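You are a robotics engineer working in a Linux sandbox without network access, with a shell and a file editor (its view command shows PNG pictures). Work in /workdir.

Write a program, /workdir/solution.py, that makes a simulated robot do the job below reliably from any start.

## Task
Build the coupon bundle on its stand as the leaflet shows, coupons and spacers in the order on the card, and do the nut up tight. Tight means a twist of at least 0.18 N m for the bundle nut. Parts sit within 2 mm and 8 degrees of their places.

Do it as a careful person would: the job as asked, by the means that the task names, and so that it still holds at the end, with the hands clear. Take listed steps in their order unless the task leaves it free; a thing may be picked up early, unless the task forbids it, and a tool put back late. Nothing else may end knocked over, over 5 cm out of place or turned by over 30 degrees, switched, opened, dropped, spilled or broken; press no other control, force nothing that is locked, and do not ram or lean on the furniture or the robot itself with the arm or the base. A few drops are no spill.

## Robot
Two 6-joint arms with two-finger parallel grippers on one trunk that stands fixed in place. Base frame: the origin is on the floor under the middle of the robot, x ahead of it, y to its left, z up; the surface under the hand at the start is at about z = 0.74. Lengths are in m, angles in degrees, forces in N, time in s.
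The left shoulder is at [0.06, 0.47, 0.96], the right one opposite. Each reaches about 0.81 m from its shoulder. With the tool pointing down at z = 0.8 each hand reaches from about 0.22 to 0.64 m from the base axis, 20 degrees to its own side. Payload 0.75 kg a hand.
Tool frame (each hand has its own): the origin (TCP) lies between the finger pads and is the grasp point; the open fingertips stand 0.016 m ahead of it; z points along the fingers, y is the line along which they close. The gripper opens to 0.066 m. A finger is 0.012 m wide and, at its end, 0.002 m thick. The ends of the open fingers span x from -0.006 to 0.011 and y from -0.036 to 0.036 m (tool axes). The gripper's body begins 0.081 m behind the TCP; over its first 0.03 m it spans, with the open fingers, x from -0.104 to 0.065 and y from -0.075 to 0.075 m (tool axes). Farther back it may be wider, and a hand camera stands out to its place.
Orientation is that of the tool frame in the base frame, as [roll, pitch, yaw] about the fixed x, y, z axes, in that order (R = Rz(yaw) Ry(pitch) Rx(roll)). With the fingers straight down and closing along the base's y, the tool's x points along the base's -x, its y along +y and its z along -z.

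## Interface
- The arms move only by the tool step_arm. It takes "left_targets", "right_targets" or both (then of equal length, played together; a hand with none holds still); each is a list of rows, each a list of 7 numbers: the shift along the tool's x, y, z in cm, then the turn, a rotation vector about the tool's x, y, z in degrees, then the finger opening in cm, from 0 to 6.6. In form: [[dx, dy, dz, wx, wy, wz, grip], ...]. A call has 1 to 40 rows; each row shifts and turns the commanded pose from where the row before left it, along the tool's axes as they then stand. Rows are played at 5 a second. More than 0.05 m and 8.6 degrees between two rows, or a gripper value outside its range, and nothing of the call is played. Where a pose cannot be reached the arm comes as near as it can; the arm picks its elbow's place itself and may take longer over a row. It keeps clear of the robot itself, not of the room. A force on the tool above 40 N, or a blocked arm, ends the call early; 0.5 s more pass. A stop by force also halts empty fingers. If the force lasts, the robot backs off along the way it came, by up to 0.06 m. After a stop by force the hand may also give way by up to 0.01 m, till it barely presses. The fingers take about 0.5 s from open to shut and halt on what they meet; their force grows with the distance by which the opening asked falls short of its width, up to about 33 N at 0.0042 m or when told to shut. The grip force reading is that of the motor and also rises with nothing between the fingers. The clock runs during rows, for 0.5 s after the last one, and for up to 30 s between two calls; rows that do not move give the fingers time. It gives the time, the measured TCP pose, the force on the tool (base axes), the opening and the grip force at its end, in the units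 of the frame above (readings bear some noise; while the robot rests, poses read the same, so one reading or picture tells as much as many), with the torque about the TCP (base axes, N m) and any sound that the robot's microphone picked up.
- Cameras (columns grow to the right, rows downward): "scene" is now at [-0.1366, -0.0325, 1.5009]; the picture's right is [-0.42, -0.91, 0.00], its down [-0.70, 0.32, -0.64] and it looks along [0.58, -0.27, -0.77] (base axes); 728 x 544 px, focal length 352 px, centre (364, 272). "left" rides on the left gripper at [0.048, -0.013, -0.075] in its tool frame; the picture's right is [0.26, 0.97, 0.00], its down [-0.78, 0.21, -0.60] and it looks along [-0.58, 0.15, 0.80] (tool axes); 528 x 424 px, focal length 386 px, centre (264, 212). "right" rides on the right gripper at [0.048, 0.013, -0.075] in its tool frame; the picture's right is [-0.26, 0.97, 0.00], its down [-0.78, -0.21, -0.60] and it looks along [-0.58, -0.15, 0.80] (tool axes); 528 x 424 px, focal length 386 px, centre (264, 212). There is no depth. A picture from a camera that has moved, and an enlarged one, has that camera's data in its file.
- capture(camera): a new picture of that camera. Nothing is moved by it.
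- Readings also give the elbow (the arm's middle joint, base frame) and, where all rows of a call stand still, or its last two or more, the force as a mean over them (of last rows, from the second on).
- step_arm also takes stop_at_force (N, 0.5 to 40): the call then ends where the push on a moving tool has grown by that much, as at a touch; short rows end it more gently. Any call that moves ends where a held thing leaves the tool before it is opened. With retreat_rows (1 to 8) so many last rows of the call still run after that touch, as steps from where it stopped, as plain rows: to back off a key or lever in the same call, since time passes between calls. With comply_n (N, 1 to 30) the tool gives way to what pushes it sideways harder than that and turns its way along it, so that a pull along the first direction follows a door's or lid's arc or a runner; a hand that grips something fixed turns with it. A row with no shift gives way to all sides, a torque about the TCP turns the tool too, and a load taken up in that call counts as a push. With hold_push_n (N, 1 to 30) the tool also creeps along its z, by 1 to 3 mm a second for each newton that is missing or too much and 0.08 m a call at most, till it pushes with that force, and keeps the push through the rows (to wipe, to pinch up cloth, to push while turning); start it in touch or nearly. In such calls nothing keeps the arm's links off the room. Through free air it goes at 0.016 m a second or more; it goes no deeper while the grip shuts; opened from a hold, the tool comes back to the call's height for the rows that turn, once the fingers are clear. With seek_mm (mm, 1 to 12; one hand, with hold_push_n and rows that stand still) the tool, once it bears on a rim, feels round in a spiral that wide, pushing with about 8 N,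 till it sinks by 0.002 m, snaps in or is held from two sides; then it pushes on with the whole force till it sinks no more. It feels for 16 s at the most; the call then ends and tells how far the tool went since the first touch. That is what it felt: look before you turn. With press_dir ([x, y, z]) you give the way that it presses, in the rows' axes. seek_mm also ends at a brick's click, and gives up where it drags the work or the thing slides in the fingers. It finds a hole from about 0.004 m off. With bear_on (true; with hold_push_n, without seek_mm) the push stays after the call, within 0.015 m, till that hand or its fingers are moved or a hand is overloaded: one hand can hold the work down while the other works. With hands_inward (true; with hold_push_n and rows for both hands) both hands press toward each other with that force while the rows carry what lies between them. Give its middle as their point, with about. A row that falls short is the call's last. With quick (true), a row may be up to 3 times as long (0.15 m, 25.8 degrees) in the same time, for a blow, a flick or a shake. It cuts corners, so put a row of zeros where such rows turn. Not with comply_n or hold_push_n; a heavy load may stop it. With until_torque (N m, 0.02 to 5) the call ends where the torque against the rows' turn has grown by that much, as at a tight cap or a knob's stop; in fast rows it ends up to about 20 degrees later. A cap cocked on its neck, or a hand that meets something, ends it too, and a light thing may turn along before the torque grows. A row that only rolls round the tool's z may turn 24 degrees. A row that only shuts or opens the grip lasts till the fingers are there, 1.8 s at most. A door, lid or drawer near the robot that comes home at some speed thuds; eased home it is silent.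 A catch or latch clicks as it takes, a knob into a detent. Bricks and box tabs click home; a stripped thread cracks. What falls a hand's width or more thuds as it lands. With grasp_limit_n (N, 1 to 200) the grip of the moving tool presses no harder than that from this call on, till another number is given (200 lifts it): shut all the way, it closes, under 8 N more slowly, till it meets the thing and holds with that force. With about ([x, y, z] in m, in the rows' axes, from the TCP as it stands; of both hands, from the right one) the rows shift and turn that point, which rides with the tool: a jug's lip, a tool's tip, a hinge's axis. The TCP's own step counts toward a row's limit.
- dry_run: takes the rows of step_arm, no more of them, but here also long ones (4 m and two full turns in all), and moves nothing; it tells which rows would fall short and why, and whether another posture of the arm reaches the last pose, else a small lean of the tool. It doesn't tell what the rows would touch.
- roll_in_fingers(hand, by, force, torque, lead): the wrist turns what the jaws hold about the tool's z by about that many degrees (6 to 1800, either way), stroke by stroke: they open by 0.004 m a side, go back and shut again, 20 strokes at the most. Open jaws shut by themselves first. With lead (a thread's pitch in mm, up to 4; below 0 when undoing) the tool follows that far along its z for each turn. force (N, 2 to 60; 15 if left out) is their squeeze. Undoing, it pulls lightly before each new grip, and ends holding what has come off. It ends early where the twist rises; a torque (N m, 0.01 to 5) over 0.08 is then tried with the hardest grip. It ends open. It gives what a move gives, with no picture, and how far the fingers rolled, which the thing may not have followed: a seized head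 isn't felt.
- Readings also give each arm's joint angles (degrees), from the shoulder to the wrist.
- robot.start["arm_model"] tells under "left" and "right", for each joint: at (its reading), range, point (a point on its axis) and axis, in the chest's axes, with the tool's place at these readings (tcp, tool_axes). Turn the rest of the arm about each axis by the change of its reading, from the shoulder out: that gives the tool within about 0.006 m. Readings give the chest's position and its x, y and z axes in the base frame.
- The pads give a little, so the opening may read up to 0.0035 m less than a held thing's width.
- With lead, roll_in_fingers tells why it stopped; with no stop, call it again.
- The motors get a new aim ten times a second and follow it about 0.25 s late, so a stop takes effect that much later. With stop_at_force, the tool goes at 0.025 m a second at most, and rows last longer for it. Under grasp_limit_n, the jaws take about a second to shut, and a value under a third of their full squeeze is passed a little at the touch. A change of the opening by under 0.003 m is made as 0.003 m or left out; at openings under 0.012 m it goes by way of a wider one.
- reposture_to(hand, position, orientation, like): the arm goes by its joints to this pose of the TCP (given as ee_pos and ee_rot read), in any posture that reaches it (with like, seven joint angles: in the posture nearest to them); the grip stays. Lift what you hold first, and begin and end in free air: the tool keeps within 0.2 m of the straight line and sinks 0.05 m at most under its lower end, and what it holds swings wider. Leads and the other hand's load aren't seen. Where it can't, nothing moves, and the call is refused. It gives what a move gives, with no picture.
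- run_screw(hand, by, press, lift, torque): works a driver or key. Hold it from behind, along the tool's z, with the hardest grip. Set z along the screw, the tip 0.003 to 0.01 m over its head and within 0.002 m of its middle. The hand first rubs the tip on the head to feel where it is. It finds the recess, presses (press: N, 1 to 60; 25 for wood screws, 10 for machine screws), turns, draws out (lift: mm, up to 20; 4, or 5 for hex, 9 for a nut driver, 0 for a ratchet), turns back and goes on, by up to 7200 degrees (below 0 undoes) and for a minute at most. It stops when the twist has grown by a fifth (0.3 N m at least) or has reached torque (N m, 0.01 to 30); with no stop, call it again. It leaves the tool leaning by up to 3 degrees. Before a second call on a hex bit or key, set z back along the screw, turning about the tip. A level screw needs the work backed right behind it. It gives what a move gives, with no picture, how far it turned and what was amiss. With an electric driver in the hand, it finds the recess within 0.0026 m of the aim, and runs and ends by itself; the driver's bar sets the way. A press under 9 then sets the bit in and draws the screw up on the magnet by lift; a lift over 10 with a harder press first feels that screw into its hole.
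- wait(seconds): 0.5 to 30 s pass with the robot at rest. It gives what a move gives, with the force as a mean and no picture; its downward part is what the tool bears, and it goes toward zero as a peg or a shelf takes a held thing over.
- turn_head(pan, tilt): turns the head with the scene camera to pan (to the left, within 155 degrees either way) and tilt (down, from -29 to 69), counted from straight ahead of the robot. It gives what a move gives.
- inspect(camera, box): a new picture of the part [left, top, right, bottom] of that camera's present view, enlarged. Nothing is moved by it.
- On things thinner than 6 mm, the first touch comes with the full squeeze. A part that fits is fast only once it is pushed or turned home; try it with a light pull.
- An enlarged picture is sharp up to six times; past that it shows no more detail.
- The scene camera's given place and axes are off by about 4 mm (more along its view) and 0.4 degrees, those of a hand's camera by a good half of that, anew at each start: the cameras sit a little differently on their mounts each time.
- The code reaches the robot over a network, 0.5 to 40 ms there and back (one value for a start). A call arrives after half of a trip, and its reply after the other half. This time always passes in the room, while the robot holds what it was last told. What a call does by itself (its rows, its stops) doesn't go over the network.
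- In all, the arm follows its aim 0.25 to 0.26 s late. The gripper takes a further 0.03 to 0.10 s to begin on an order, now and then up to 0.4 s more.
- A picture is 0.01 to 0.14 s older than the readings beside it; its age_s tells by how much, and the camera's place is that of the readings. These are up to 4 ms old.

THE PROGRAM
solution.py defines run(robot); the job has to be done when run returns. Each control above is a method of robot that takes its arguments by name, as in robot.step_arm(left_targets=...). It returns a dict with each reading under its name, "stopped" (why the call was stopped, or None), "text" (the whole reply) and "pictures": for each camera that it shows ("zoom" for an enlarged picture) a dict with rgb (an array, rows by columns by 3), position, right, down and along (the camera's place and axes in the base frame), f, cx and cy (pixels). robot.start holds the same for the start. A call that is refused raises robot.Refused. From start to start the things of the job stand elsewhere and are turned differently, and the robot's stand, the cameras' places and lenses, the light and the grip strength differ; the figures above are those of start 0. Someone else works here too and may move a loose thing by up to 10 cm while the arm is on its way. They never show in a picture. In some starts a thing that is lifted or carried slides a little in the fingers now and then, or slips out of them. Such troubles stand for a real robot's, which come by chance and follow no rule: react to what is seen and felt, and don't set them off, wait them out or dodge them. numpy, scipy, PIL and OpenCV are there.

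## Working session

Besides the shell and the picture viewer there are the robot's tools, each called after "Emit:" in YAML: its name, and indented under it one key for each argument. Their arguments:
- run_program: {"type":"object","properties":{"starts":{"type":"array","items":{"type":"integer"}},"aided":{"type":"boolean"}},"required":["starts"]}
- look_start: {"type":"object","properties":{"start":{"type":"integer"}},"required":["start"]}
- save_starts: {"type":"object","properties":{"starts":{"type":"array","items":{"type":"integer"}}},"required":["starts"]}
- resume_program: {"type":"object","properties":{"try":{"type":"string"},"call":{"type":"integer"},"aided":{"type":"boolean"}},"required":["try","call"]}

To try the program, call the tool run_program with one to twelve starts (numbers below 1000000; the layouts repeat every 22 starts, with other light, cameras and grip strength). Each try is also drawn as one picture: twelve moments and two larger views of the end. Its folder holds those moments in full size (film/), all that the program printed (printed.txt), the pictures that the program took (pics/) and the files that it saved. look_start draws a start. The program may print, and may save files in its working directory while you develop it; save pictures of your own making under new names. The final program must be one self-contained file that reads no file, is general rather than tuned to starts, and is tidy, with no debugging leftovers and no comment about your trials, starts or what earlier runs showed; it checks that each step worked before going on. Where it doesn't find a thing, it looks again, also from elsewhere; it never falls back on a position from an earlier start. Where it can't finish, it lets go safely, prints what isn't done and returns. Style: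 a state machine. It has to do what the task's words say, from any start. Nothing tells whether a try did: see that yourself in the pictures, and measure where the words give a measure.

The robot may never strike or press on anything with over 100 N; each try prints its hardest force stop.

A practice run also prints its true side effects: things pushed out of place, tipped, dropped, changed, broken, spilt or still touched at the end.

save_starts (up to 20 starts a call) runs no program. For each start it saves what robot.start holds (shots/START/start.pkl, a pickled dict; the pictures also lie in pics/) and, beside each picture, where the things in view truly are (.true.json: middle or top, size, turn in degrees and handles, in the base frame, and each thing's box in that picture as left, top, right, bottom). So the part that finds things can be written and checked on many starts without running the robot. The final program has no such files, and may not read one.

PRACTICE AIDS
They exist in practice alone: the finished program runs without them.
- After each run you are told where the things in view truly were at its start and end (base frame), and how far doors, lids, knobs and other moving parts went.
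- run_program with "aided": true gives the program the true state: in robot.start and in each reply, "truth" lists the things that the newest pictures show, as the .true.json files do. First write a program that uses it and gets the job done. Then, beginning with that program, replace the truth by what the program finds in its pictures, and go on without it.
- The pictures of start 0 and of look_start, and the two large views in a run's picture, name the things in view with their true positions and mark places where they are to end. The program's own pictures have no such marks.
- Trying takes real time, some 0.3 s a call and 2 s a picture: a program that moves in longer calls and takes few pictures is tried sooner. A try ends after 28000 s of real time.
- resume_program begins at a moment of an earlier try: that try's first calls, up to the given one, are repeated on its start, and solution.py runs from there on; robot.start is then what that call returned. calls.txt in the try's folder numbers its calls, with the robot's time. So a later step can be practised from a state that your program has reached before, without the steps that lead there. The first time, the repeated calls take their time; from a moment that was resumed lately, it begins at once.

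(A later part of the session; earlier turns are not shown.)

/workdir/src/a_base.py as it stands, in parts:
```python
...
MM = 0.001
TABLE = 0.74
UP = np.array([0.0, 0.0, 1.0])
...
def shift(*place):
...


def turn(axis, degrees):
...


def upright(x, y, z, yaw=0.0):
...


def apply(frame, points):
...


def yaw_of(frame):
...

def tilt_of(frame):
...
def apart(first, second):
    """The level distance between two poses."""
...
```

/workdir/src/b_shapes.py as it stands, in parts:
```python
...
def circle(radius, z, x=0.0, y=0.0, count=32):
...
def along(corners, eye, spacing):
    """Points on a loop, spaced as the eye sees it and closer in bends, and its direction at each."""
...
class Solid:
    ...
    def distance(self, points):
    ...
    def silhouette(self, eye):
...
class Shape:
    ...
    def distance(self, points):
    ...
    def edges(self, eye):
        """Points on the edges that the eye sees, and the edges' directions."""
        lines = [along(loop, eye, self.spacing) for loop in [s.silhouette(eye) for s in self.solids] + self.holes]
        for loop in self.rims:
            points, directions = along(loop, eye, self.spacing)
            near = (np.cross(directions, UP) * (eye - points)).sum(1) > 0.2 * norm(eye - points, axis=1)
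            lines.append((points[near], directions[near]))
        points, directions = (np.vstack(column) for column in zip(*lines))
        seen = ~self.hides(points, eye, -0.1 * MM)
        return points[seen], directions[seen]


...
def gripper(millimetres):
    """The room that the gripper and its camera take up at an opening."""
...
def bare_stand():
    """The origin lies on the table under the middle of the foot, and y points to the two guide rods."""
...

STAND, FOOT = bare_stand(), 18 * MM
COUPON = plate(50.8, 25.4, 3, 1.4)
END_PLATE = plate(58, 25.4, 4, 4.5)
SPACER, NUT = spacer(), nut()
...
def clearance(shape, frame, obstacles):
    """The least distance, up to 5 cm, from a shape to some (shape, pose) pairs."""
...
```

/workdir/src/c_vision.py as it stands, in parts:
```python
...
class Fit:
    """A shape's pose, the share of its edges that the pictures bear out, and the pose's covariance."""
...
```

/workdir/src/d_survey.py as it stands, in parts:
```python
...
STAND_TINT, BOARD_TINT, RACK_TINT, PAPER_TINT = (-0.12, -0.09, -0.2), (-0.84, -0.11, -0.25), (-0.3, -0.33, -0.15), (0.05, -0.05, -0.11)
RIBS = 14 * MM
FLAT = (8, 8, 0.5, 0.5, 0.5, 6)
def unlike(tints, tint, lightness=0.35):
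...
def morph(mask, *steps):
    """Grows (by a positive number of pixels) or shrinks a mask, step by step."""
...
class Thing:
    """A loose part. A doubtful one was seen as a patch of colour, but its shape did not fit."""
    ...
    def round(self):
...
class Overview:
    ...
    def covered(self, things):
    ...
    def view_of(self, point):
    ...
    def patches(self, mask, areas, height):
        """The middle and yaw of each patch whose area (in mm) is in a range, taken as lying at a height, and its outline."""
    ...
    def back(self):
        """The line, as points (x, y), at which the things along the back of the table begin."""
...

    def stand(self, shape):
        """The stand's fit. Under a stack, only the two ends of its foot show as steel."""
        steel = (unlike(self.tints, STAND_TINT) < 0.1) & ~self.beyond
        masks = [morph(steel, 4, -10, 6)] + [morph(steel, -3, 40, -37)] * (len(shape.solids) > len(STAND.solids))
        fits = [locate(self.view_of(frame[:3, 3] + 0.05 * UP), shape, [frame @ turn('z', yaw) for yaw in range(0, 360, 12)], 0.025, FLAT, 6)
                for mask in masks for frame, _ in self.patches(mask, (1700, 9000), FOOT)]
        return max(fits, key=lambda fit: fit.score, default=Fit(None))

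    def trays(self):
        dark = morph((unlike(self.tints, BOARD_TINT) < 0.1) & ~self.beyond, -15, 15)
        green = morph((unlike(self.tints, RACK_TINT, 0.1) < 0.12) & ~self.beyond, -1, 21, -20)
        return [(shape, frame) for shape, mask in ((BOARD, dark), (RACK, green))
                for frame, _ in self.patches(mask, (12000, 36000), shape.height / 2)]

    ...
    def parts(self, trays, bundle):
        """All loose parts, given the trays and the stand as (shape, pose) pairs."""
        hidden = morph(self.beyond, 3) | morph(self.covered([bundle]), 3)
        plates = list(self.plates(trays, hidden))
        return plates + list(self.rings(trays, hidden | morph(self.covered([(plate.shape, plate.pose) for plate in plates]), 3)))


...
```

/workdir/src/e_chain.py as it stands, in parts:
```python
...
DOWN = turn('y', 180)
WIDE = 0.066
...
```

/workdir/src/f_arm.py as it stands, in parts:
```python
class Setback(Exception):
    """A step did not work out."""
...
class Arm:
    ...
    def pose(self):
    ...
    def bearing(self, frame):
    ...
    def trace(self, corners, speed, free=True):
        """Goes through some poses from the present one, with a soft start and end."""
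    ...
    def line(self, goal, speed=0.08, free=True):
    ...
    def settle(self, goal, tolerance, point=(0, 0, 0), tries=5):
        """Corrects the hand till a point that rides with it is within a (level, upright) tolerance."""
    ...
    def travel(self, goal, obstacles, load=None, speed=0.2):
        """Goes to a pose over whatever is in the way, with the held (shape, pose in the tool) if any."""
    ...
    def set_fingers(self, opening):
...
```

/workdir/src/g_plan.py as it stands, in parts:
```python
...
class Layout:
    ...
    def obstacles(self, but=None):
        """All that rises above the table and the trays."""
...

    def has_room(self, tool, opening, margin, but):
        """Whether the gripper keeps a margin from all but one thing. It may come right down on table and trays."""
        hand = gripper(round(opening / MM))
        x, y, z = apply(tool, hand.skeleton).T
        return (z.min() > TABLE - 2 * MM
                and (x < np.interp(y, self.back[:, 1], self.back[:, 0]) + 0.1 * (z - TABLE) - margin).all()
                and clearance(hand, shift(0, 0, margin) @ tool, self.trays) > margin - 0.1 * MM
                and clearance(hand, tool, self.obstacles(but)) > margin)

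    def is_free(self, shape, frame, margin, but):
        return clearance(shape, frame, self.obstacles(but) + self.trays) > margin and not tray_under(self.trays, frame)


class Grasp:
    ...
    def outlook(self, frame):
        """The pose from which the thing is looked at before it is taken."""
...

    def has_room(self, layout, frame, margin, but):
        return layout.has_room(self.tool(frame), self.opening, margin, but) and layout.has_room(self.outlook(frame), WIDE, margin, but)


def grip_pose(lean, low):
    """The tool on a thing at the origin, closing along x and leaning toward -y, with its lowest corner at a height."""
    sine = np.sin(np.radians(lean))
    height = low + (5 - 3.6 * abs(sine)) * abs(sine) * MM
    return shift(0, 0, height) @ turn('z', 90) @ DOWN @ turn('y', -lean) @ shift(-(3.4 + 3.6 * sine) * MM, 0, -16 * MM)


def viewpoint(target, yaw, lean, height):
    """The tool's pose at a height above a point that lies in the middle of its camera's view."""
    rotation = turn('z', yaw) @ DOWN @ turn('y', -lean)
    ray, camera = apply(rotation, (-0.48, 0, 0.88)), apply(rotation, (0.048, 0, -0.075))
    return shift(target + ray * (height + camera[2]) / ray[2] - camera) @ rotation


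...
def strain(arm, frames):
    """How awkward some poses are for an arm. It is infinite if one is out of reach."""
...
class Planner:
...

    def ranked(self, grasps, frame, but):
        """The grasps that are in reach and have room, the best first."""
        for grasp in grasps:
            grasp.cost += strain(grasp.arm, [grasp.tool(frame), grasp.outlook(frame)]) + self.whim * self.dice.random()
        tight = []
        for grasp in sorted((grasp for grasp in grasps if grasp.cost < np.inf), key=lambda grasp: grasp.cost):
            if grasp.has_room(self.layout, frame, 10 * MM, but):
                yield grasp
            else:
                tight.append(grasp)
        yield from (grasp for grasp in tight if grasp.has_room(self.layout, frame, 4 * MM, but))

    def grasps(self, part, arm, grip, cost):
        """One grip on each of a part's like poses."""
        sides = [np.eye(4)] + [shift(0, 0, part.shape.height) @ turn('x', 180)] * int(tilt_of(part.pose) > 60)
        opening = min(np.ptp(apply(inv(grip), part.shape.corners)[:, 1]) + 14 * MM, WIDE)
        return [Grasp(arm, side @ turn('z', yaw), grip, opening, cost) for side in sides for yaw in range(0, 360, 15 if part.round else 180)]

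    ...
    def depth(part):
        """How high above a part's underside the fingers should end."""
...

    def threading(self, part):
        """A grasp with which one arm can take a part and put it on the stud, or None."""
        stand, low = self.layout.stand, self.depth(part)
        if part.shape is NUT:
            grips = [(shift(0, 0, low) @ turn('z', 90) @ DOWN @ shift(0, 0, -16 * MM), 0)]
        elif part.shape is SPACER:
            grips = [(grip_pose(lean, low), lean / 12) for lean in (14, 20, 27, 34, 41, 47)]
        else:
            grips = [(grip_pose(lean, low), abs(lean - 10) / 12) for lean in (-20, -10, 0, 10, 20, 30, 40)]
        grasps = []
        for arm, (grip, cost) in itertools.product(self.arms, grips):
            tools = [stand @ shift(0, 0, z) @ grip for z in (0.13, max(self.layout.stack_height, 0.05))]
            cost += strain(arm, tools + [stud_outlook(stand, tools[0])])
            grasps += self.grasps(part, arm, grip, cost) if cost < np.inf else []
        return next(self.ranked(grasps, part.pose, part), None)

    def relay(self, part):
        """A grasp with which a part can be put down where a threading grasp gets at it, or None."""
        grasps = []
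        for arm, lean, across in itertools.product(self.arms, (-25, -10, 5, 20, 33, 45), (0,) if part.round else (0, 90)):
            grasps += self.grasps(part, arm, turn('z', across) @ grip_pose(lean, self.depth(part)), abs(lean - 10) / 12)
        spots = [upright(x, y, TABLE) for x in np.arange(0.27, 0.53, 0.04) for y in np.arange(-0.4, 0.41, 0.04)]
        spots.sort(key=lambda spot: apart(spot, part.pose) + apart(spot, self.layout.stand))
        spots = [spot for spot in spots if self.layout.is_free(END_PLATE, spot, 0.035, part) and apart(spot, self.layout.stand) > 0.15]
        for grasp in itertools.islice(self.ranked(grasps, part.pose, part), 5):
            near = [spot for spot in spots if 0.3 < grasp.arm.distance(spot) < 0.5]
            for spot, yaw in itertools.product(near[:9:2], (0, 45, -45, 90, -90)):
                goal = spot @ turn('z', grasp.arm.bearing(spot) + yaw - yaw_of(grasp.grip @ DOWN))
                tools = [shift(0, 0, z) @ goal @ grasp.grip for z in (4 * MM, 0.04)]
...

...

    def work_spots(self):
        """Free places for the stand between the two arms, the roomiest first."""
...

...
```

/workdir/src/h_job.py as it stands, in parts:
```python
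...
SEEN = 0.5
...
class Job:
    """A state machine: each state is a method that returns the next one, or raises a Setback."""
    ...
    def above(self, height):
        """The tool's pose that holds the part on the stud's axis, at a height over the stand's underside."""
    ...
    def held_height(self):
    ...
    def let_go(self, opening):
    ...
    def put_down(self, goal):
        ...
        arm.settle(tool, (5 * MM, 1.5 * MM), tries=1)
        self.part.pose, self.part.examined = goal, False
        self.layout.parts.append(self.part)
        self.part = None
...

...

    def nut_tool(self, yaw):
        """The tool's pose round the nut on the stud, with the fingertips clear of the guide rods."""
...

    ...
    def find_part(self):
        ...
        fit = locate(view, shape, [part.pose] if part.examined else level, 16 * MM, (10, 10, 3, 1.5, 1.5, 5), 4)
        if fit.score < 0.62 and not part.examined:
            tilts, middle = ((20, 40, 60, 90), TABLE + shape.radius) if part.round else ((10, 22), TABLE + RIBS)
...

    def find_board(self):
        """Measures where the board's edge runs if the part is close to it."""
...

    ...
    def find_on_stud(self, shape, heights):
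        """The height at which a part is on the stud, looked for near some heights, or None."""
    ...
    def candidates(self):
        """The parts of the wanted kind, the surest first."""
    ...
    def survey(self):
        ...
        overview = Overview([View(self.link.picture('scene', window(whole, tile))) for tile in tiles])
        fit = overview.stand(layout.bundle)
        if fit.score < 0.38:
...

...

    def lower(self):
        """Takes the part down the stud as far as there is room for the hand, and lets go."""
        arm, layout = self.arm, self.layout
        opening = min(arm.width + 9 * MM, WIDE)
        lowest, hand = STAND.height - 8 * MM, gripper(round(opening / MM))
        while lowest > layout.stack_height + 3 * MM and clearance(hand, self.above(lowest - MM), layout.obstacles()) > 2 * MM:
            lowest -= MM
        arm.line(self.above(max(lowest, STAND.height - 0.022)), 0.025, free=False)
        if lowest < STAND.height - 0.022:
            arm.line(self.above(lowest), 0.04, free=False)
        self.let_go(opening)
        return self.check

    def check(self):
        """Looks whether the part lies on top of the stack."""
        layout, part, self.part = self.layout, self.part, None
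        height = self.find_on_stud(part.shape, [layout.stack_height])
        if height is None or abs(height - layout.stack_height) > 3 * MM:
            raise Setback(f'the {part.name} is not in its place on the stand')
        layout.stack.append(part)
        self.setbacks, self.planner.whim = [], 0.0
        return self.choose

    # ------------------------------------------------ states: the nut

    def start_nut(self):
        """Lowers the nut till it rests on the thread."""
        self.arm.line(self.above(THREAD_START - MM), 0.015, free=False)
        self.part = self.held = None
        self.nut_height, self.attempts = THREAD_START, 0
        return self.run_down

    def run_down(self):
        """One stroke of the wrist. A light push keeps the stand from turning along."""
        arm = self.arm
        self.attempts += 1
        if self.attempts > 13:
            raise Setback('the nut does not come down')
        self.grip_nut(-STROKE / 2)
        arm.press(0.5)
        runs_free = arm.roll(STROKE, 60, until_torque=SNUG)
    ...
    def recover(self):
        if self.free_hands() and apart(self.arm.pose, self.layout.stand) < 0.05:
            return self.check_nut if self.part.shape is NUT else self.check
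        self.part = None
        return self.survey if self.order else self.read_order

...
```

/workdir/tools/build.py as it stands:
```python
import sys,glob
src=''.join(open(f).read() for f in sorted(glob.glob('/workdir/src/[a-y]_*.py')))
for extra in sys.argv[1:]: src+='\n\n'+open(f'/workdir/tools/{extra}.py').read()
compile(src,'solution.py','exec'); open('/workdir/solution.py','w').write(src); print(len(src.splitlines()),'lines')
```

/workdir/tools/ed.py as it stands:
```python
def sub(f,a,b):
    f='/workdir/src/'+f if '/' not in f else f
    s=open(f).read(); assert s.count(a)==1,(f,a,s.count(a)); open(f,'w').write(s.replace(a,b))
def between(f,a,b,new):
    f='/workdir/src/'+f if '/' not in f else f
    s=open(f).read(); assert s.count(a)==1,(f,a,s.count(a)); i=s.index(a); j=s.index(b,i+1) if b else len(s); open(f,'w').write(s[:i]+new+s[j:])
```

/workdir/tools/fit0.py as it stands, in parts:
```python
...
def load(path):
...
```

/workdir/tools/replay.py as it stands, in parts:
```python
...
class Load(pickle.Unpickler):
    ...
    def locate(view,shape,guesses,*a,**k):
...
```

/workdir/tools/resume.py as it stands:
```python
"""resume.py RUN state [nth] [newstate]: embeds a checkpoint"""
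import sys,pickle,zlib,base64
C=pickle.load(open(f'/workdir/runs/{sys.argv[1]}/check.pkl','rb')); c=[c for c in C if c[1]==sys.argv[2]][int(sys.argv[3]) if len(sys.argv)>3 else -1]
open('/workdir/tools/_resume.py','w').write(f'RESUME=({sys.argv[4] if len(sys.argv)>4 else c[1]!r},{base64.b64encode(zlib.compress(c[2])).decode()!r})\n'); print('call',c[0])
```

View /workdir/view/a.png

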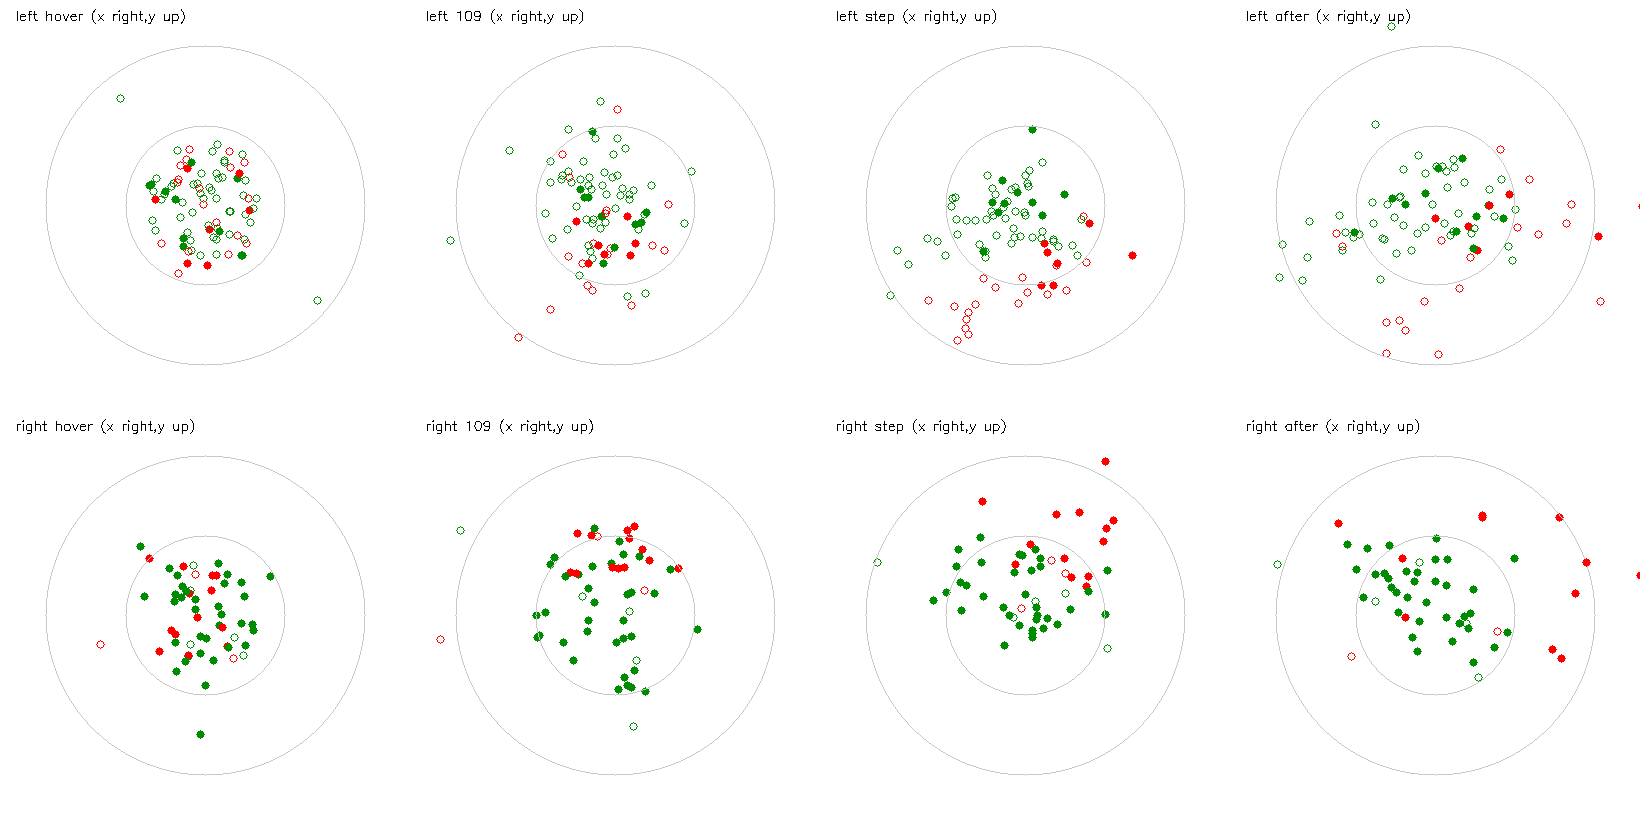

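```bash
cd /workdir && python3 - <<'EOF'
exec(open('tools/ed.py').read())
J='h_job.py'; P='g_plan.py'; S='d_survey.py'; B='b_shapes.py'
# shapes
sub(B,"""        lines = [along(loop, eye, self.spacing) for loop in [s.silhouette(eye) for s in self.solids] + self.holes]
""","""        holes = [loop for loop in self.holes if (eye - loop[0])[2] > 0.15 * norm(eye - loop[0])]
        lines = [along(loop, eye, self.spacing) for loop in [solid.silhouette(eye) for solid in self.solids] + holes]
""")
sub(B,"STAND, FOOT = bare_stand(), 18 * MM","STAND, FOOT, SLEEVE = bare_stand(), 18 * MM, 100.6 * MM")
# survey
between(S,"    def stand(self, shape):","    def trays(self):",'''    def stand(self, shape, expected):
        """The stand's fit, at a patch of steel or an expected pose. Under a stack, only the ends of its foot show as steel."""
        steel = (unlike(self.tints, STAND_TINT) < 0.1) & ~self.beyond
        masks = [morph(steel, 4, -10, 6)] + [morph(steel, -3, 40, -37)] * (len(shape.solids) > len(STAND.solids))
        frames = [frame for mask in masks for frame, _ in self.patches(mask, (1700, 9000), FOOT)] + expected
        fits = [locate(self.view_of(frame[:3, 3] + 0.05 * UP), shape, [frame @ turn('z', yaw) for yaw in range(0, 360, 12)], 0.025, FLAT, 6)
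                for frame in frames]
        return max(fits, key=lambda fit: fit.score, default=Fit(None))

''')
sub(S,"""        hidden = morph(self.beyond, 3) | morph(self.covered([bundle]), 3)
""","""        hidden = morph(self.beyond | self.covered([bundle]), 3)
        hidden[:25] = hidden[-25:] = True
""")
sub(J,"fit = overview.stand(layout.bundle)","fit = overview.stand(layout.bundle, [] if layout.stand is None else [shift(*-self.bias, 0) @ layout.stand])")
# planner
between(P,"    def has_room(self, tool, opening, margin, but):","    def is_free",'''    def has_room(self, tool, opening, margin, but, mind_trays=True):
        """Whether the gripper keeps a margin from all but one thing. It may come right down on table and trays."""
        hand = gripper(round(opening / MM))
        x, y, z = apply(tool, hand.skeleton).T
        return (z.min() > TABLE - 2 * MM
                and (x < np.interp(y, self.back[:, 1], self.back[:, 0]) + 0.1 * (z - TABLE) - margin).all()
                and clearance(hand, shift(0, 0, margin) @ tool, self.trays * mind_trays) > margin - 0.1 * MM
                and clearance(hand, tool, self.obstacles(but)) > margin)

''')
between(P,"    def has_room(self, layout, frame, margin, but):","def grip_pose",'''    def has_room(self, layout, frame, margin, but, mind_trays):
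        return (layout.has_room(self.tool(frame), self.opening, margin, but, mind_trays)
                and layout.has_room(self.outlook(frame), WIDE, margin, but))


''')
sub(P,"def viewpoint(target",'''def middle_grip(lean, shape):
    """The same for a thing that lies on its side or its head: the fingertips reach a little past its middle."""
    return shift(0, 0, shape.height / 2) @ turn('z', 90) @ DOWN @ turn('y', -lean) @ shift(-3.5 * MM, 0, -12 * MM)


def viewpoint(target''')
between(P,"    def ranked(self","    def grasps(self",'''    def ranked(self, grasps, frame, but, mind_trays=True):
        """The grasps that are in reach and have room, the best first."""
        for grasp in grasps:
            tool = grasp.tool(frame)
            grasp.cost += strain(grasp.arm, [tool, grasp.outlook(frame)]) + 8 * abs(tool[2, 1]) + self.whim * self.dice.random()
        tight = []
        for grasp in sorted((grasp for grasp in grasps if grasp.cost < np.inf), key=lambda grasp: grasp.cost):
            if grasp.has_room(self.layout, frame, 10 * MM, but, mind_trays):
                yield grasp
            else:
                tight.append(grasp)
        yield from (grasp for grasp in tight if grasp.has_room(self.layout, frame, 4 * MM, but, mind_trays))

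''')
sub(P,"[shift(0, 0, part.shape.height) @ turn('x', 180)] * int(tilt_of(part.pose) > 60)","[shift(0, 0, part.shape.height) @ turn('x', 180)] * int(tilt_of(part.pose) > 60 and part.shape is not NUT)")
sub(P,"def threading(self, part):","def threading(self, part, mind_trays=True):")
sub(P,"return next(self.ranked(grasps, part.pose, part), None)","return next(self.ranked(grasps, part.pose, part, mind_trays), None)")
between(P,"    def relay(self, part):","    def work_spots(self):",'''    def relay(self, part, mind_trays):
        """A grasp with which a part can be put down where a threading grasp gets at it, or None."""
        layout, grasps = self.layout, []
        leans = (-25, -10, 5, 20, 33, 45) + (60, 75, 90, 135, -60, -75, -90, -135) * int(part.round and tilt_of(part.pose) > 30)
        for arm, lean, across in itertools.product(self.arms, leans, (0,) if part.round else (0, 90)):
            grip = grip_pose(lean, self.depth(part)) if abs(lean) <= 45 else middle_grip(lean, part.shape)
            if abs(lean) <= 90 or tilt_of(part.pose) > 120:
                grasps += self.grasps(part, arm, turn('z', across) @ grip, abs(lean - 10) / 12)
        spots = [upright(x, y, TABLE) for x in np.arange(0.31, 0.53, 0.04) for y in np.arange(-0.4, 0.41, 0.04)]
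        spots.sort(key=lambda spot: apart(spot, part.pose) + apart(spot, layout.stand))
        spots = [spot for spot in spots if layout.is_free(END_PLATE, spot, 0.035, part) and apart(spot, layout.stand) > 0.15]
        for grasp in itertools.islice(self.ranked(grasps, part.pose, part, mind_trays), 8):
            near = [spot for spot in spots if 0.3 < grasp.arm.distance(spot) < 0.5]
            tipped = self.tipped(part.shape, grasp.grip)
            for spot, yaw in itertools.product(near[:9:2], (0, 45, -45, 90, -90, 180)):
                level = spot @ turn('z', grasp.arm.bearing(spot) + yaw - yaw_of(tipped @ grasp.grip @ DOWN))
                tools = [shift(0, 0, z) @ level @ tipped @ grasp.grip for z in (4 * MM, 0.04)]
                if strain(grasp.arm, tools) < np.inf and layout.has_room(tools[0], grasp.opening, 10 * MM, part):
                    if self.threading(Thing(part.name, part.shape, level)):
                        grasp.goal = level @ tipped
                        return grasp
        return None

    @staticmethod
    def tipped(shape, grip):
        """The pose on the table in which a part is let go so that the hand leans by 45 degrees at most. From there it falls flat."""
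        lean = np.degrees(np.arctan2(grip[1, 2], -grip[2, 2]))
        frame = turn('x', np.clip(lean, -45, 45) - lean)
        return shift(0, 0, -apply(frame, shape.corners)[:, 2].min()) @ frame

    def taking(self, part):
        """The best way to take a part and whether it is a sure one. The last resort disregards the trays."""
        for mind_trays in (True, False):
            grasp = self.threading(part, mind_trays) or self.relay(part, mind_trays)
            if grasp:
                break
        return grasp, mind_trays

''')
# job
sub(J,"        self.part.pose, self.part.examined = goal, False\n","        self.part.pose, self.part.examined = upright(*goal[:3, 3], yaw_of(goal)), False\n")
between(J,"        if fit.score < 0.62 and not part.examined:","    def find_board(self):",'''        if (fit.score < 0.62 or shape is NUT and self.setbacks) and not part.examined:
            tilts, middle = ((20, 40, 60, 90), TABLE + shape.radius) if part.round else ((10, 22), TABLE + RIBS)
            tilted = [upright(*part.pose[:2, 3], middle, yaw_of(part.pose) + way) @ turn('x', tilt) @ turn('z', -way) @ shift(0, 0, -shape.height / 2)
                      for tilt in tilts for way in range(0, 360, 20 if part.round else 45)]
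            tilted += [frame @ shift(0, 0, shape.height) @ turn('x', 180) for frame in level] * (shape is NUT)
            other = locate(view, shape, tilted, 16 * MM, (10, 10, 4, 12, 12, 8), 8)
            fit = other if other.score > fit.score + 0.05 else fit
        if fit.score < SEEN:
            self.missed.append(part.pose.copy())
            raise Setback(f'the {part.name} is not where it was seen')
        if tilt_of(fit.pose) < 6:
            return upright(*fit.pose[:3, 3], yaw_of(fit.pose))
        return fit.pose @ turn('z', part.round * np.degrees(np.arctan2(-fit.pose[2, 0], fit.pose[2, 1])))

''')
between(J,"    def lower(self):","    # ------------------------------------------------ states: the nut",'''    def lower(self):
        """Takes the part down the stud as far as there is room for the hand, and lets go."""
        arm, layout = self.arm, self.layout
        opening = min(arm.width + 9 * MM, WIDE)
        lowest, hand = STAND.height - 8 * MM, gripper(round(opening / MM))
        while lowest > layout.stack_height + 3 * MM and clearance(hand, self.above(lowest - MM), layout.obstacles()) > 2 * MM:
            lowest -= MM
        if self.pass_sleeve(max(lowest, SLEEVE - 6 * MM)) and lowest < SLEEVE - 6 * MM:
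            arm.line(self.above(lowest), 0.04, free=False)
        self.let_go(opening)
        self.attempts = 0
        return self.check

    def check(self):
        """Looks whether the part lies on top of the stack."""
        layout, part = self.layout, self.part
        height = self.find_on_stud(part.shape, [layout.stack_height])
        if height is not None and abs(height - layout.stack_height) < 3 * MM:
            layout.stack.append(part)
            self.part, self.setbacks, self.planner.whim = None, [], 0.0
            return self.choose
        self.attempts += 1
        if self.attempts > 2:
            raise Setback(f'the {part.name} is not in its place on the stand')
        return self.nudge

    def nudge(self):
        """Rubs a part that may hang on the sleeve's top edge off it, with a fingertip on each side of the stud."""
        arm, layout, shape = self.arm, self.layout, self.part.shape
        opening = (11 if self.part.round else 30) * MM
        tool = layout.stand @ self.grasp.grip
        tips = apply(tool, gripper(round(opening / MM)).corners)[:, 2].min() - layout.stand[2, 3]
        hover, low = (shift(0, 0, height - tips) @ tool for height in (STAND.height + 8 * MM, SLEEVE + shape.height - 3.5 * MM))
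        arm.travel(hover, layout.obstacles())
        arm.set_fingers(opening)
        arm.settle(hover, (MM, 2 * MM))
        arm.line(low, 0.02, free=False)
        arm.trace([shift(point) @ low for point in np.tile(circle(1.5, 0, count=8), (2, 1))] + [low], 0.006, free=False)
        self.let_go(opening + 6 * MM)
        return self.check

''')
sub(J,"    def nut_tool(self, yaw):",'''    def pass_sleeve(self, height):
        """Lowers the held part to a height, if it can. Where the sleeve's top edge catches it, it tries again a little aside."""
        arm, outward = self.arm, turn('z', self.arm.bearing(self.layout.stand))
        for attempt, aim in enumerate(((-0.5, 0, 0), (-1.5, 0, 0), (-0.8, 1.2, 0), (-0.8, -1.2, 0), (0.8, 0, 0))):
            aside = shift(apply(outward, aim) * MM)
            if attempt:
                arm.line(aside @ self.above(SLEEVE + 4 * MM), 0.025, free=False)
            arm.line(aside @ self.above(height), 0.025, free=False)
            if self.held_height() < height + 3.3 * MM:
                return True
        arm.line(self.above(SLEEVE + MM), 0.025, free=False)
        return False

    def nut_tool(self, yaw):''')
sub(J,"""            return self.check_nut if self.part.shape is NUT else self.check
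""","""            self.attempts = 0
            return self.check_nut if self.part.shape is NUT else self.check
""")
EOF
cat > tools/t_take.py <<'EOF'
"""t_take.py RUN nth : plans at a checkpoint of choose"""
exec(open('/workdir/tools/replay.py').read().split("if __name__=='__main__' and sys.argv[0].endswith('replay")[0])
def job_at(run,call,name):
    start,log=pickle.load(open(f'/workdir/runs/{run}/rec.pkl','rb'))
    c,n,blob=[c for c in pickle.load(open(f'/workdir/runs/{run}/check.pkl','rb')) if c[1]==name and c[0]>=call][0]
    j=Job.__new__(Job); j.__dict__.update(Load(io.BytesIO(blob)).load()); return j
def tell(j,p):
    t=time.time(); g,sure=j.planner.taking(p)
    if not g: print(p.name,p.pose[:3,3],'NONE',round(time.time()-t,1)); return
    tool=g.tool(p.pose); print(p.name,p.pose[:3,3],'tilt',round(tilt_of(p.pose)),g.arm.side,sure,'lean',round(np.degrees(np.arctan2(g.grip[1,2],-g.grip[2,2]))),'tool tilt',round(180-tilt_of(tool)),'cost',round(g.cost,1),*(() if g.goal is None else ('goal',g.goal[:3,3],round(tilt_of(g.goal)),'tool',round(180-tilt_of(g.goal@g.grip)))),round(time.time()-t,1),'s')
if sys.argv[0].endswith('t_take.py'):
    j=job_at(sys.argv[1],int(sys.argv[2]),'look_around')
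    for p in j.candidates():
        if p.round and tilt_of(p.pose)>6: p.pose=p.pose@turn('z',np.degrees(np.arctan2(-p.pose[2,0],p.pose[2,1])))
        tell(j,p)
    p=j.candidates()[0]; c=apply(p.pose,(0,0,.004))
    for yaw in range(0,180,30):
        p.pose=upright(*c[:2],TABLE+.0075,yaw)@turn('x',90)@shift(0,0,-.004); tell(j,p)
    p.shape=NUT
    for yaw in range(0,360,90):
        p.pose=upright(*c[:2],TABLE+.013,yaw)@turn('x',90)@shift(0,0,-.007); tell(j,p)
    p.pose=upright(*c[:2],TABLE+.014,0)@turn('x',180); tell(j,p)
EOF
python3 tools/t_take.py 026_start45 399; python3 tools/t_take.py 026_start53 353
```

```text
grey spacer [ 0.367 -0.009  0.749] tilt 89 right True lean 90 tool tilt 15 cost 9.1 goal [ 0.35  -0.12   0.745] 45 tool 45 2.2 s
grey spacer [ 0.371 -0.006  0.747] tilt 90 right True lean 47 tool tilt 43 cost 7.0 0.7 s
grey spacer [ 0.369 -0.007  0.747] tilt 90 right True lean 47 tool tilt 45 cost 8.6 0.6 s
grey spacer [ 0.367 -0.008  0.747] tilt 90 right True lean 75 tool tilt 21 cost 7.9 goal [ 0.35  -0.12   0.743] 30 tool 45 2.0 s
grey spacer [ 0.367 -0.01   0.747] tilt 90 right True lean 90 tool tilt 15 cost 8.9 goal [ 0.35  -0.12   0.745] 45 tool 45 2.1 s
grey spacer [ 0.367 -0.012  0.747] tilt 90 right True lean -75 tool tilt 21 cost 9.2 goal [ 0.35  -0.12   0.743] 30 tool 45 2.0 s
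grey spacer [ 0.369 -0.014  0.747] tilt 90 right True lean 47 tool tilt 45 cost 10.1 0.6 s
grey spacer [ 0.371 -0.003  0.753] tilt 90 right True lean 45 tool tilt 45 cost 4.3 goal [ 0.35 -0.12  0.74] 0 tool 45 0.8 s
grey spacer [ 0.364 -0.01   0.753] tilt 90 right True lean 90 tool tilt 0 cost 7.0 goal [ 0.35  -0.12   0.747] 45 tool 45 0.4 s
grey spacer [ 0.371 -0.017  0.753] tilt 90 left True lean 45 tool tilt 45 cost 4.3 goal [0.31 0.16 0.74] 0 tool 45 0.8 s
grey spacer [ 0.378 -0.01   0.753] tilt 90 right True lean -90 tool tilt 0 cost 8.6 goal [ 0.35  -0.12   0.747] 45 tool 45 1.1 s
grey spacer [ 0.371 -0.01   0.754] tilt 180 right True lean 135 tool tilt 45 cost 12.6 goal [ 0.35  -0.12   0.753] 90 tool 45 0.6 s
white spacer [ 0.573 -0.354  0.747] tilt 39 right False lean 60 tool tilt 21 cost 4.2 goal [ 0.39  -0.12   0.742] 15 tool 45 1.3 s
white spacer [ 0.835 -0.745  0.74 ] NONE 0.3
white spacer [ 0.576 -0.35   0.747] tilt 90 right False lean 47 tool tilt 45 cost 8.2 1.3 s
white spacer [ 0.574 -0.35   0.747] tilt 90 right True lean 47 tool tilt 45 cost 8.4 0.3 s
white spacer [ 0.572 -0.352  0.747] tilt 90 right True lean 75 tool tilt 21 cost 8.9 goal [ 0.39  -0.12   0.743] 30 tool 45 1.5 s
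white spacer [ 0.572 -0.354  0.747] tilt 90 right False lean 47 tool tilt 43 cost 8.2 1.6 s
white spacer [ 0.572 -0.356  0.747] tilt 90 right True lean 75 tool tilt 21 cost 9.4 goal [ 0.39  -0.12   0.743] 30 tool 45 1.5 s
white spacer [ 0.574 -0.357  0.747] tilt 90 right True lean 47 tool tilt 45 cost 8.6 0.4 s
white spacer [ 0.576 -0.347  0.753] tilt 90 right True lean 45 tool tilt 45 cost 3.6 goal [ 0.39 -0.12  0.74] 0 tool 45 0.6 s
white spacer [ 0.569 -0.354  0.753] tilt 90 right False lean -90 tool tilt 15 cost 12.7 goal [ 0.39  -0.12   0.747] 45 tool 45 0.4 s
white spacer [ 0.576 -0.361  0.753] tilt 90 right True lean 60 tool tilt 30 cost 5.1 goal [ 0.39  -0.12   0.742] 15 tool 45 0.4 s
white spacer [ 0.583 -0.354  0.753] tilt 90 right True lean 45 tool tilt 45 cost 5.9 goal [ 0.39 -0.12  0.74] 0 tool 45 0.8 s
white spacer [ 0.576 -0.354  0.754] tilt 180 right False lean 135 tool tilt 45 cost 11.0 goal [ 0.39  -0.12   0.753] 90 tool 45 0.8 s
```

```bash
cd /workdir && cat > tools/stop1.py <<'EOF'
_choose=Job.choose; _N=[]
def choose(s):
    _N.append(len(s.layout.stack))
    if _N[-1]>=STOP or len(s.setbacks)>3: return None
    return _choose(s)
Job.choose=choose
EOF
python3 - <<'EOF'
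import pickle
C=pickle.load(open('/workdir/runs/026_start47/check.pkl','rb')); print([(i,c[0]) for i,c in enumerate([c for c in C if c[1]=='recover'])][:3])
EOF
python3 tools/resume.py 026_start47 recover 0; echo "STOP=11" >> tools/_resume.py; python3 tools/build.py record _resume stop1
```

```text
[(0, 253), (1, 262), (2, 336)]
call 253
1885 lines
```

Emit:
resume_program:
  try: "026_start47"
  call: 253
  aided: true

```text
start 47: the program ran to its end; ended at 513 s after 50 calls; force stops 0; side effects: none; picture: runs/027_start47/film.png
truly, at the start (base frame, m): coupon stand middle [0.443, 0.073, 0.798], turned -33.0 degrees; end plate middle [0.631, 0.304, 0.756], turned 36.0 degrees; plastic spacer middle [0.427, -0.103, 0.744], turned 95.0 degrees; copper coupon middle [0.541, 0.291, 0.756], turned 37.0 degrees; brass spacer middle [0.602, 0.056, 0.744], turned 90.0 degrees; bronze coupon middle [0.552, 0.409, 0.756], turned 39.0 degrees; brass coupon middle [0.514, 0.326, 0.756], turned 36.0 degrees; plastic spacer middle [0.399, -0.042, 0.744], turned -50.0 degrees; blued steel coupon middle [0.605, 0.339, 0.756], turned 38.0 degrees; steel spacer middle [0.503, 0.188, 0.744], turned -104.0 degrees; cast iron coupon middle [0.567, 0.256, 0.756], turned 35.0 degrees; steel spacer middle [0.47, -0.129, 0.744], turned -167.0 degrees; aluminium coupon middle [0.578, 0.374, 0.756], turned 37.0 degrees; end plate middle [0.488, 0.361, 0.756], turned 38.0 degrees; bundle nut middle [0.625, -0.247, 0.747], turned -94.0 degrees; ribbed board middle [0.559, 0.333, 0.747], turned -53.0 degrees
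truly, at the end (base frame, m): coupon stand middle [0.251, -0.022, 0.798], turned -90.0 degrees; end plate middle [0.631, 0.304, 0.756], turned 36.0 degrees; copper coupon middle [0.251, -0.021, 0.771], turned 89.0 degrees; bronze coupon middle [0.251, -0.022, 0.782], turned 90.0 degrees; brass coupon middle [0.251, -0.021, 0.793], turned 89.0 degrees; blued steel coupon middle [0.251, -0.021, 0.804], turned 89.0 degrees; steel spacer middle [0.201, -0.014, 0.747], turned 165.0 degrees; cast iron coupon middle [0.567, 0.256, 0.756], turned 35.0 degrees; aluminium coupon middle [0.578, 0.374, 0.756], turned 37.0 degrees; end plate middle [0.25, -0.022, 0.76], turned 89.0 degrees; bundle nut middle [0.625, -0.247, 0.747], turned -94.0 degrees
463 examine: the grey spacer is not where it was seen
508 align: the grey spacer is not seen in the fingers
508 recover: a pose is out of the left arm's reach
508 recover: a pose is out of the left arm's reach
508 recover: a pose is out of the left arm's reach
508 recover: a pose is out of the left arm's reach
508 recover: a pose is out of the left arm's reach
508 recover: a pose is out of the left arm's reach
508 recover: a pose is out of the left arm's reach
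Not done: a pose is out of the left arm's reach. Not on the stand: grey spacer, black coupon, grey spacer, silver coupon, white spacer, red end plate. The nut is not known to be tight.
stack 9 cpu 17 wall 184
```

```bash
cd /workdir && cat runs/027_start47/notes.txt | cut -c1-170 | head -70
```

```text
 411.8 #0 recover 
 415.2 #2 check 
 417.8 #5    fit find_stand<find_on_stud bundle 0.48 965 [ 0.3  0.3 -0.3  0.1 -0.3 -0.2]
 417.8 #5    fit find_on_stud<check COUPON 0.21 261 [-2.5 -0.2  0.5  2.4 -2.  -4.8]
 421.5 #7    fit find_stand<find_on_stud bundle 0.44 1080 [ 0.8 -0.5  0.3 -0.2 -0.3 -0.1]
 421.5 #7    fit find_on_stud<check COUPON 0.17 263 [-2.2  2.1 -0.3  0.1 -0.7 -0.7]
 425.7 #9    fit find_stand<find_on_stud bundle 0.43 887 [ 1.1 -0.3  0.7  0.  -0.3  0.2]
 425.7 #9    fit find_on_stud<check COUPON 0.22 180 [ 1.5  1.3 -2.3 -0.3 -0.4 -0.7]
 425.7 #9 nudge 
 433.9 #13    settle left True 2 [0.2 0.1 0.9]
 444.0 #17 check 
 445.8 #19    fit find_stand<find_on_stud bundle 0.61 966 [ 0.8  0.1 -0.3  0.1 -0.1 -0. ]
 445.8 #19    fit find_on_stud<check COUPON 0.88 209 [ 1.   0.3 -1.2  0.2 -0.   0.1]
 445.8 #19 choose 
 445.8 #19 examine grey spacer right [0.475, -0.127, 0.74] lean 14 cost 1.8 
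 455.0 #22    fit find_part<examine SPACER 0.58 360 [-0.8 -0.9 -1.   0.5  0.   2.4]
 455.0 #22    fit find_part<examine SPACER 0.64 175 [-2.4 -2.8 -0.3 -6.7 16.2  6.1]
 455.0 #22 choose 
 455.0 #22 examine grey spacer right [0.469, -0.131, 0.747] lean 34 cost 8.5 
 463.0 #24    fit find_part<examine SPACER 0.37 202 [ 7.   4.  -9.5 -0.8  1.2 -8.3]
 463.0 #24 SETBACK the grey spacer is not where it was seen
 463.0 #24 recover 
 463.0 #24 survey 
 472.0 #35     8 parts ['white spacer'] stand [0.254, -0.021] -90 bias [-4.5   3.24]
 472.0 #35 choose 
 472.0 #35 examine grey spacer left [0.505, 0.188, 0.74] lean 14 cost 1.8 
 483.1 #37    fit find_part<examine SPACER 0.6 356 [ 1.5  0.5 -0.1 -0.1 -0.6  3.3]
 483.1 #37    fit find_part<examine SPACER 0.65 174 [-1.5  0.8  0.4 10.9  9.7  9.1]
 483.1 #37 choose 
 483.1 #37 examine grey spacer left [0.5, 0.191, 0.748] lean 34 cost 6.9 
 490.8 #39    fit find_part<examine SPACER 0.5 204 [  7.9  -3.4 -12.5   1.4   3.6  -8.7]
 490.8 #39 pick 
 493.1 #40    settle left True 0 [ 0.1  0.8 -1. ]
 496.2 #43    settle left False 2 [ 4.7 -2.2 10.5]
 497.9 #44    fingers left 7.0 13.0
 499.9 #45 align 
 507.9 #48    fit find_held<align SPACER 0.38 38 [-1.2  1.7 -0.  -0.5 -0.8 -0. ]
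 507.9 #48 SETBACK the grey spacer is not seen in the fingers
 507.9 #48 recover 
 507.9 #48 SETBACK a pose is out of the left arm's reach
 507.9 #48 recover 
 507.9 #48 SETBACK a pose is out of the left arm's reach
 507.9 #48 recover 
 507.9 #48 SETBACK a pose is out of the left arm's reach
 507.9 #48 recover 
 507.9 #48 SETBACK a pose is out of the left arm's reach
 507.9 #48 recover 
 507.9 #48 SETBACK a pose is out of the left arm's reach
 507.9 #48 recover 
 507.9 #48 SETBACK a pose is out of the left arm's reach
 507.9 #48 recover 
 507.9 #48 SETBACK a pose is out of the left arm's reach
 507.9 #48 give_up 
```

```bash
cd /workdir && python3 tools/replay.py 027_start47 455 510
```

```text
(no output)
```

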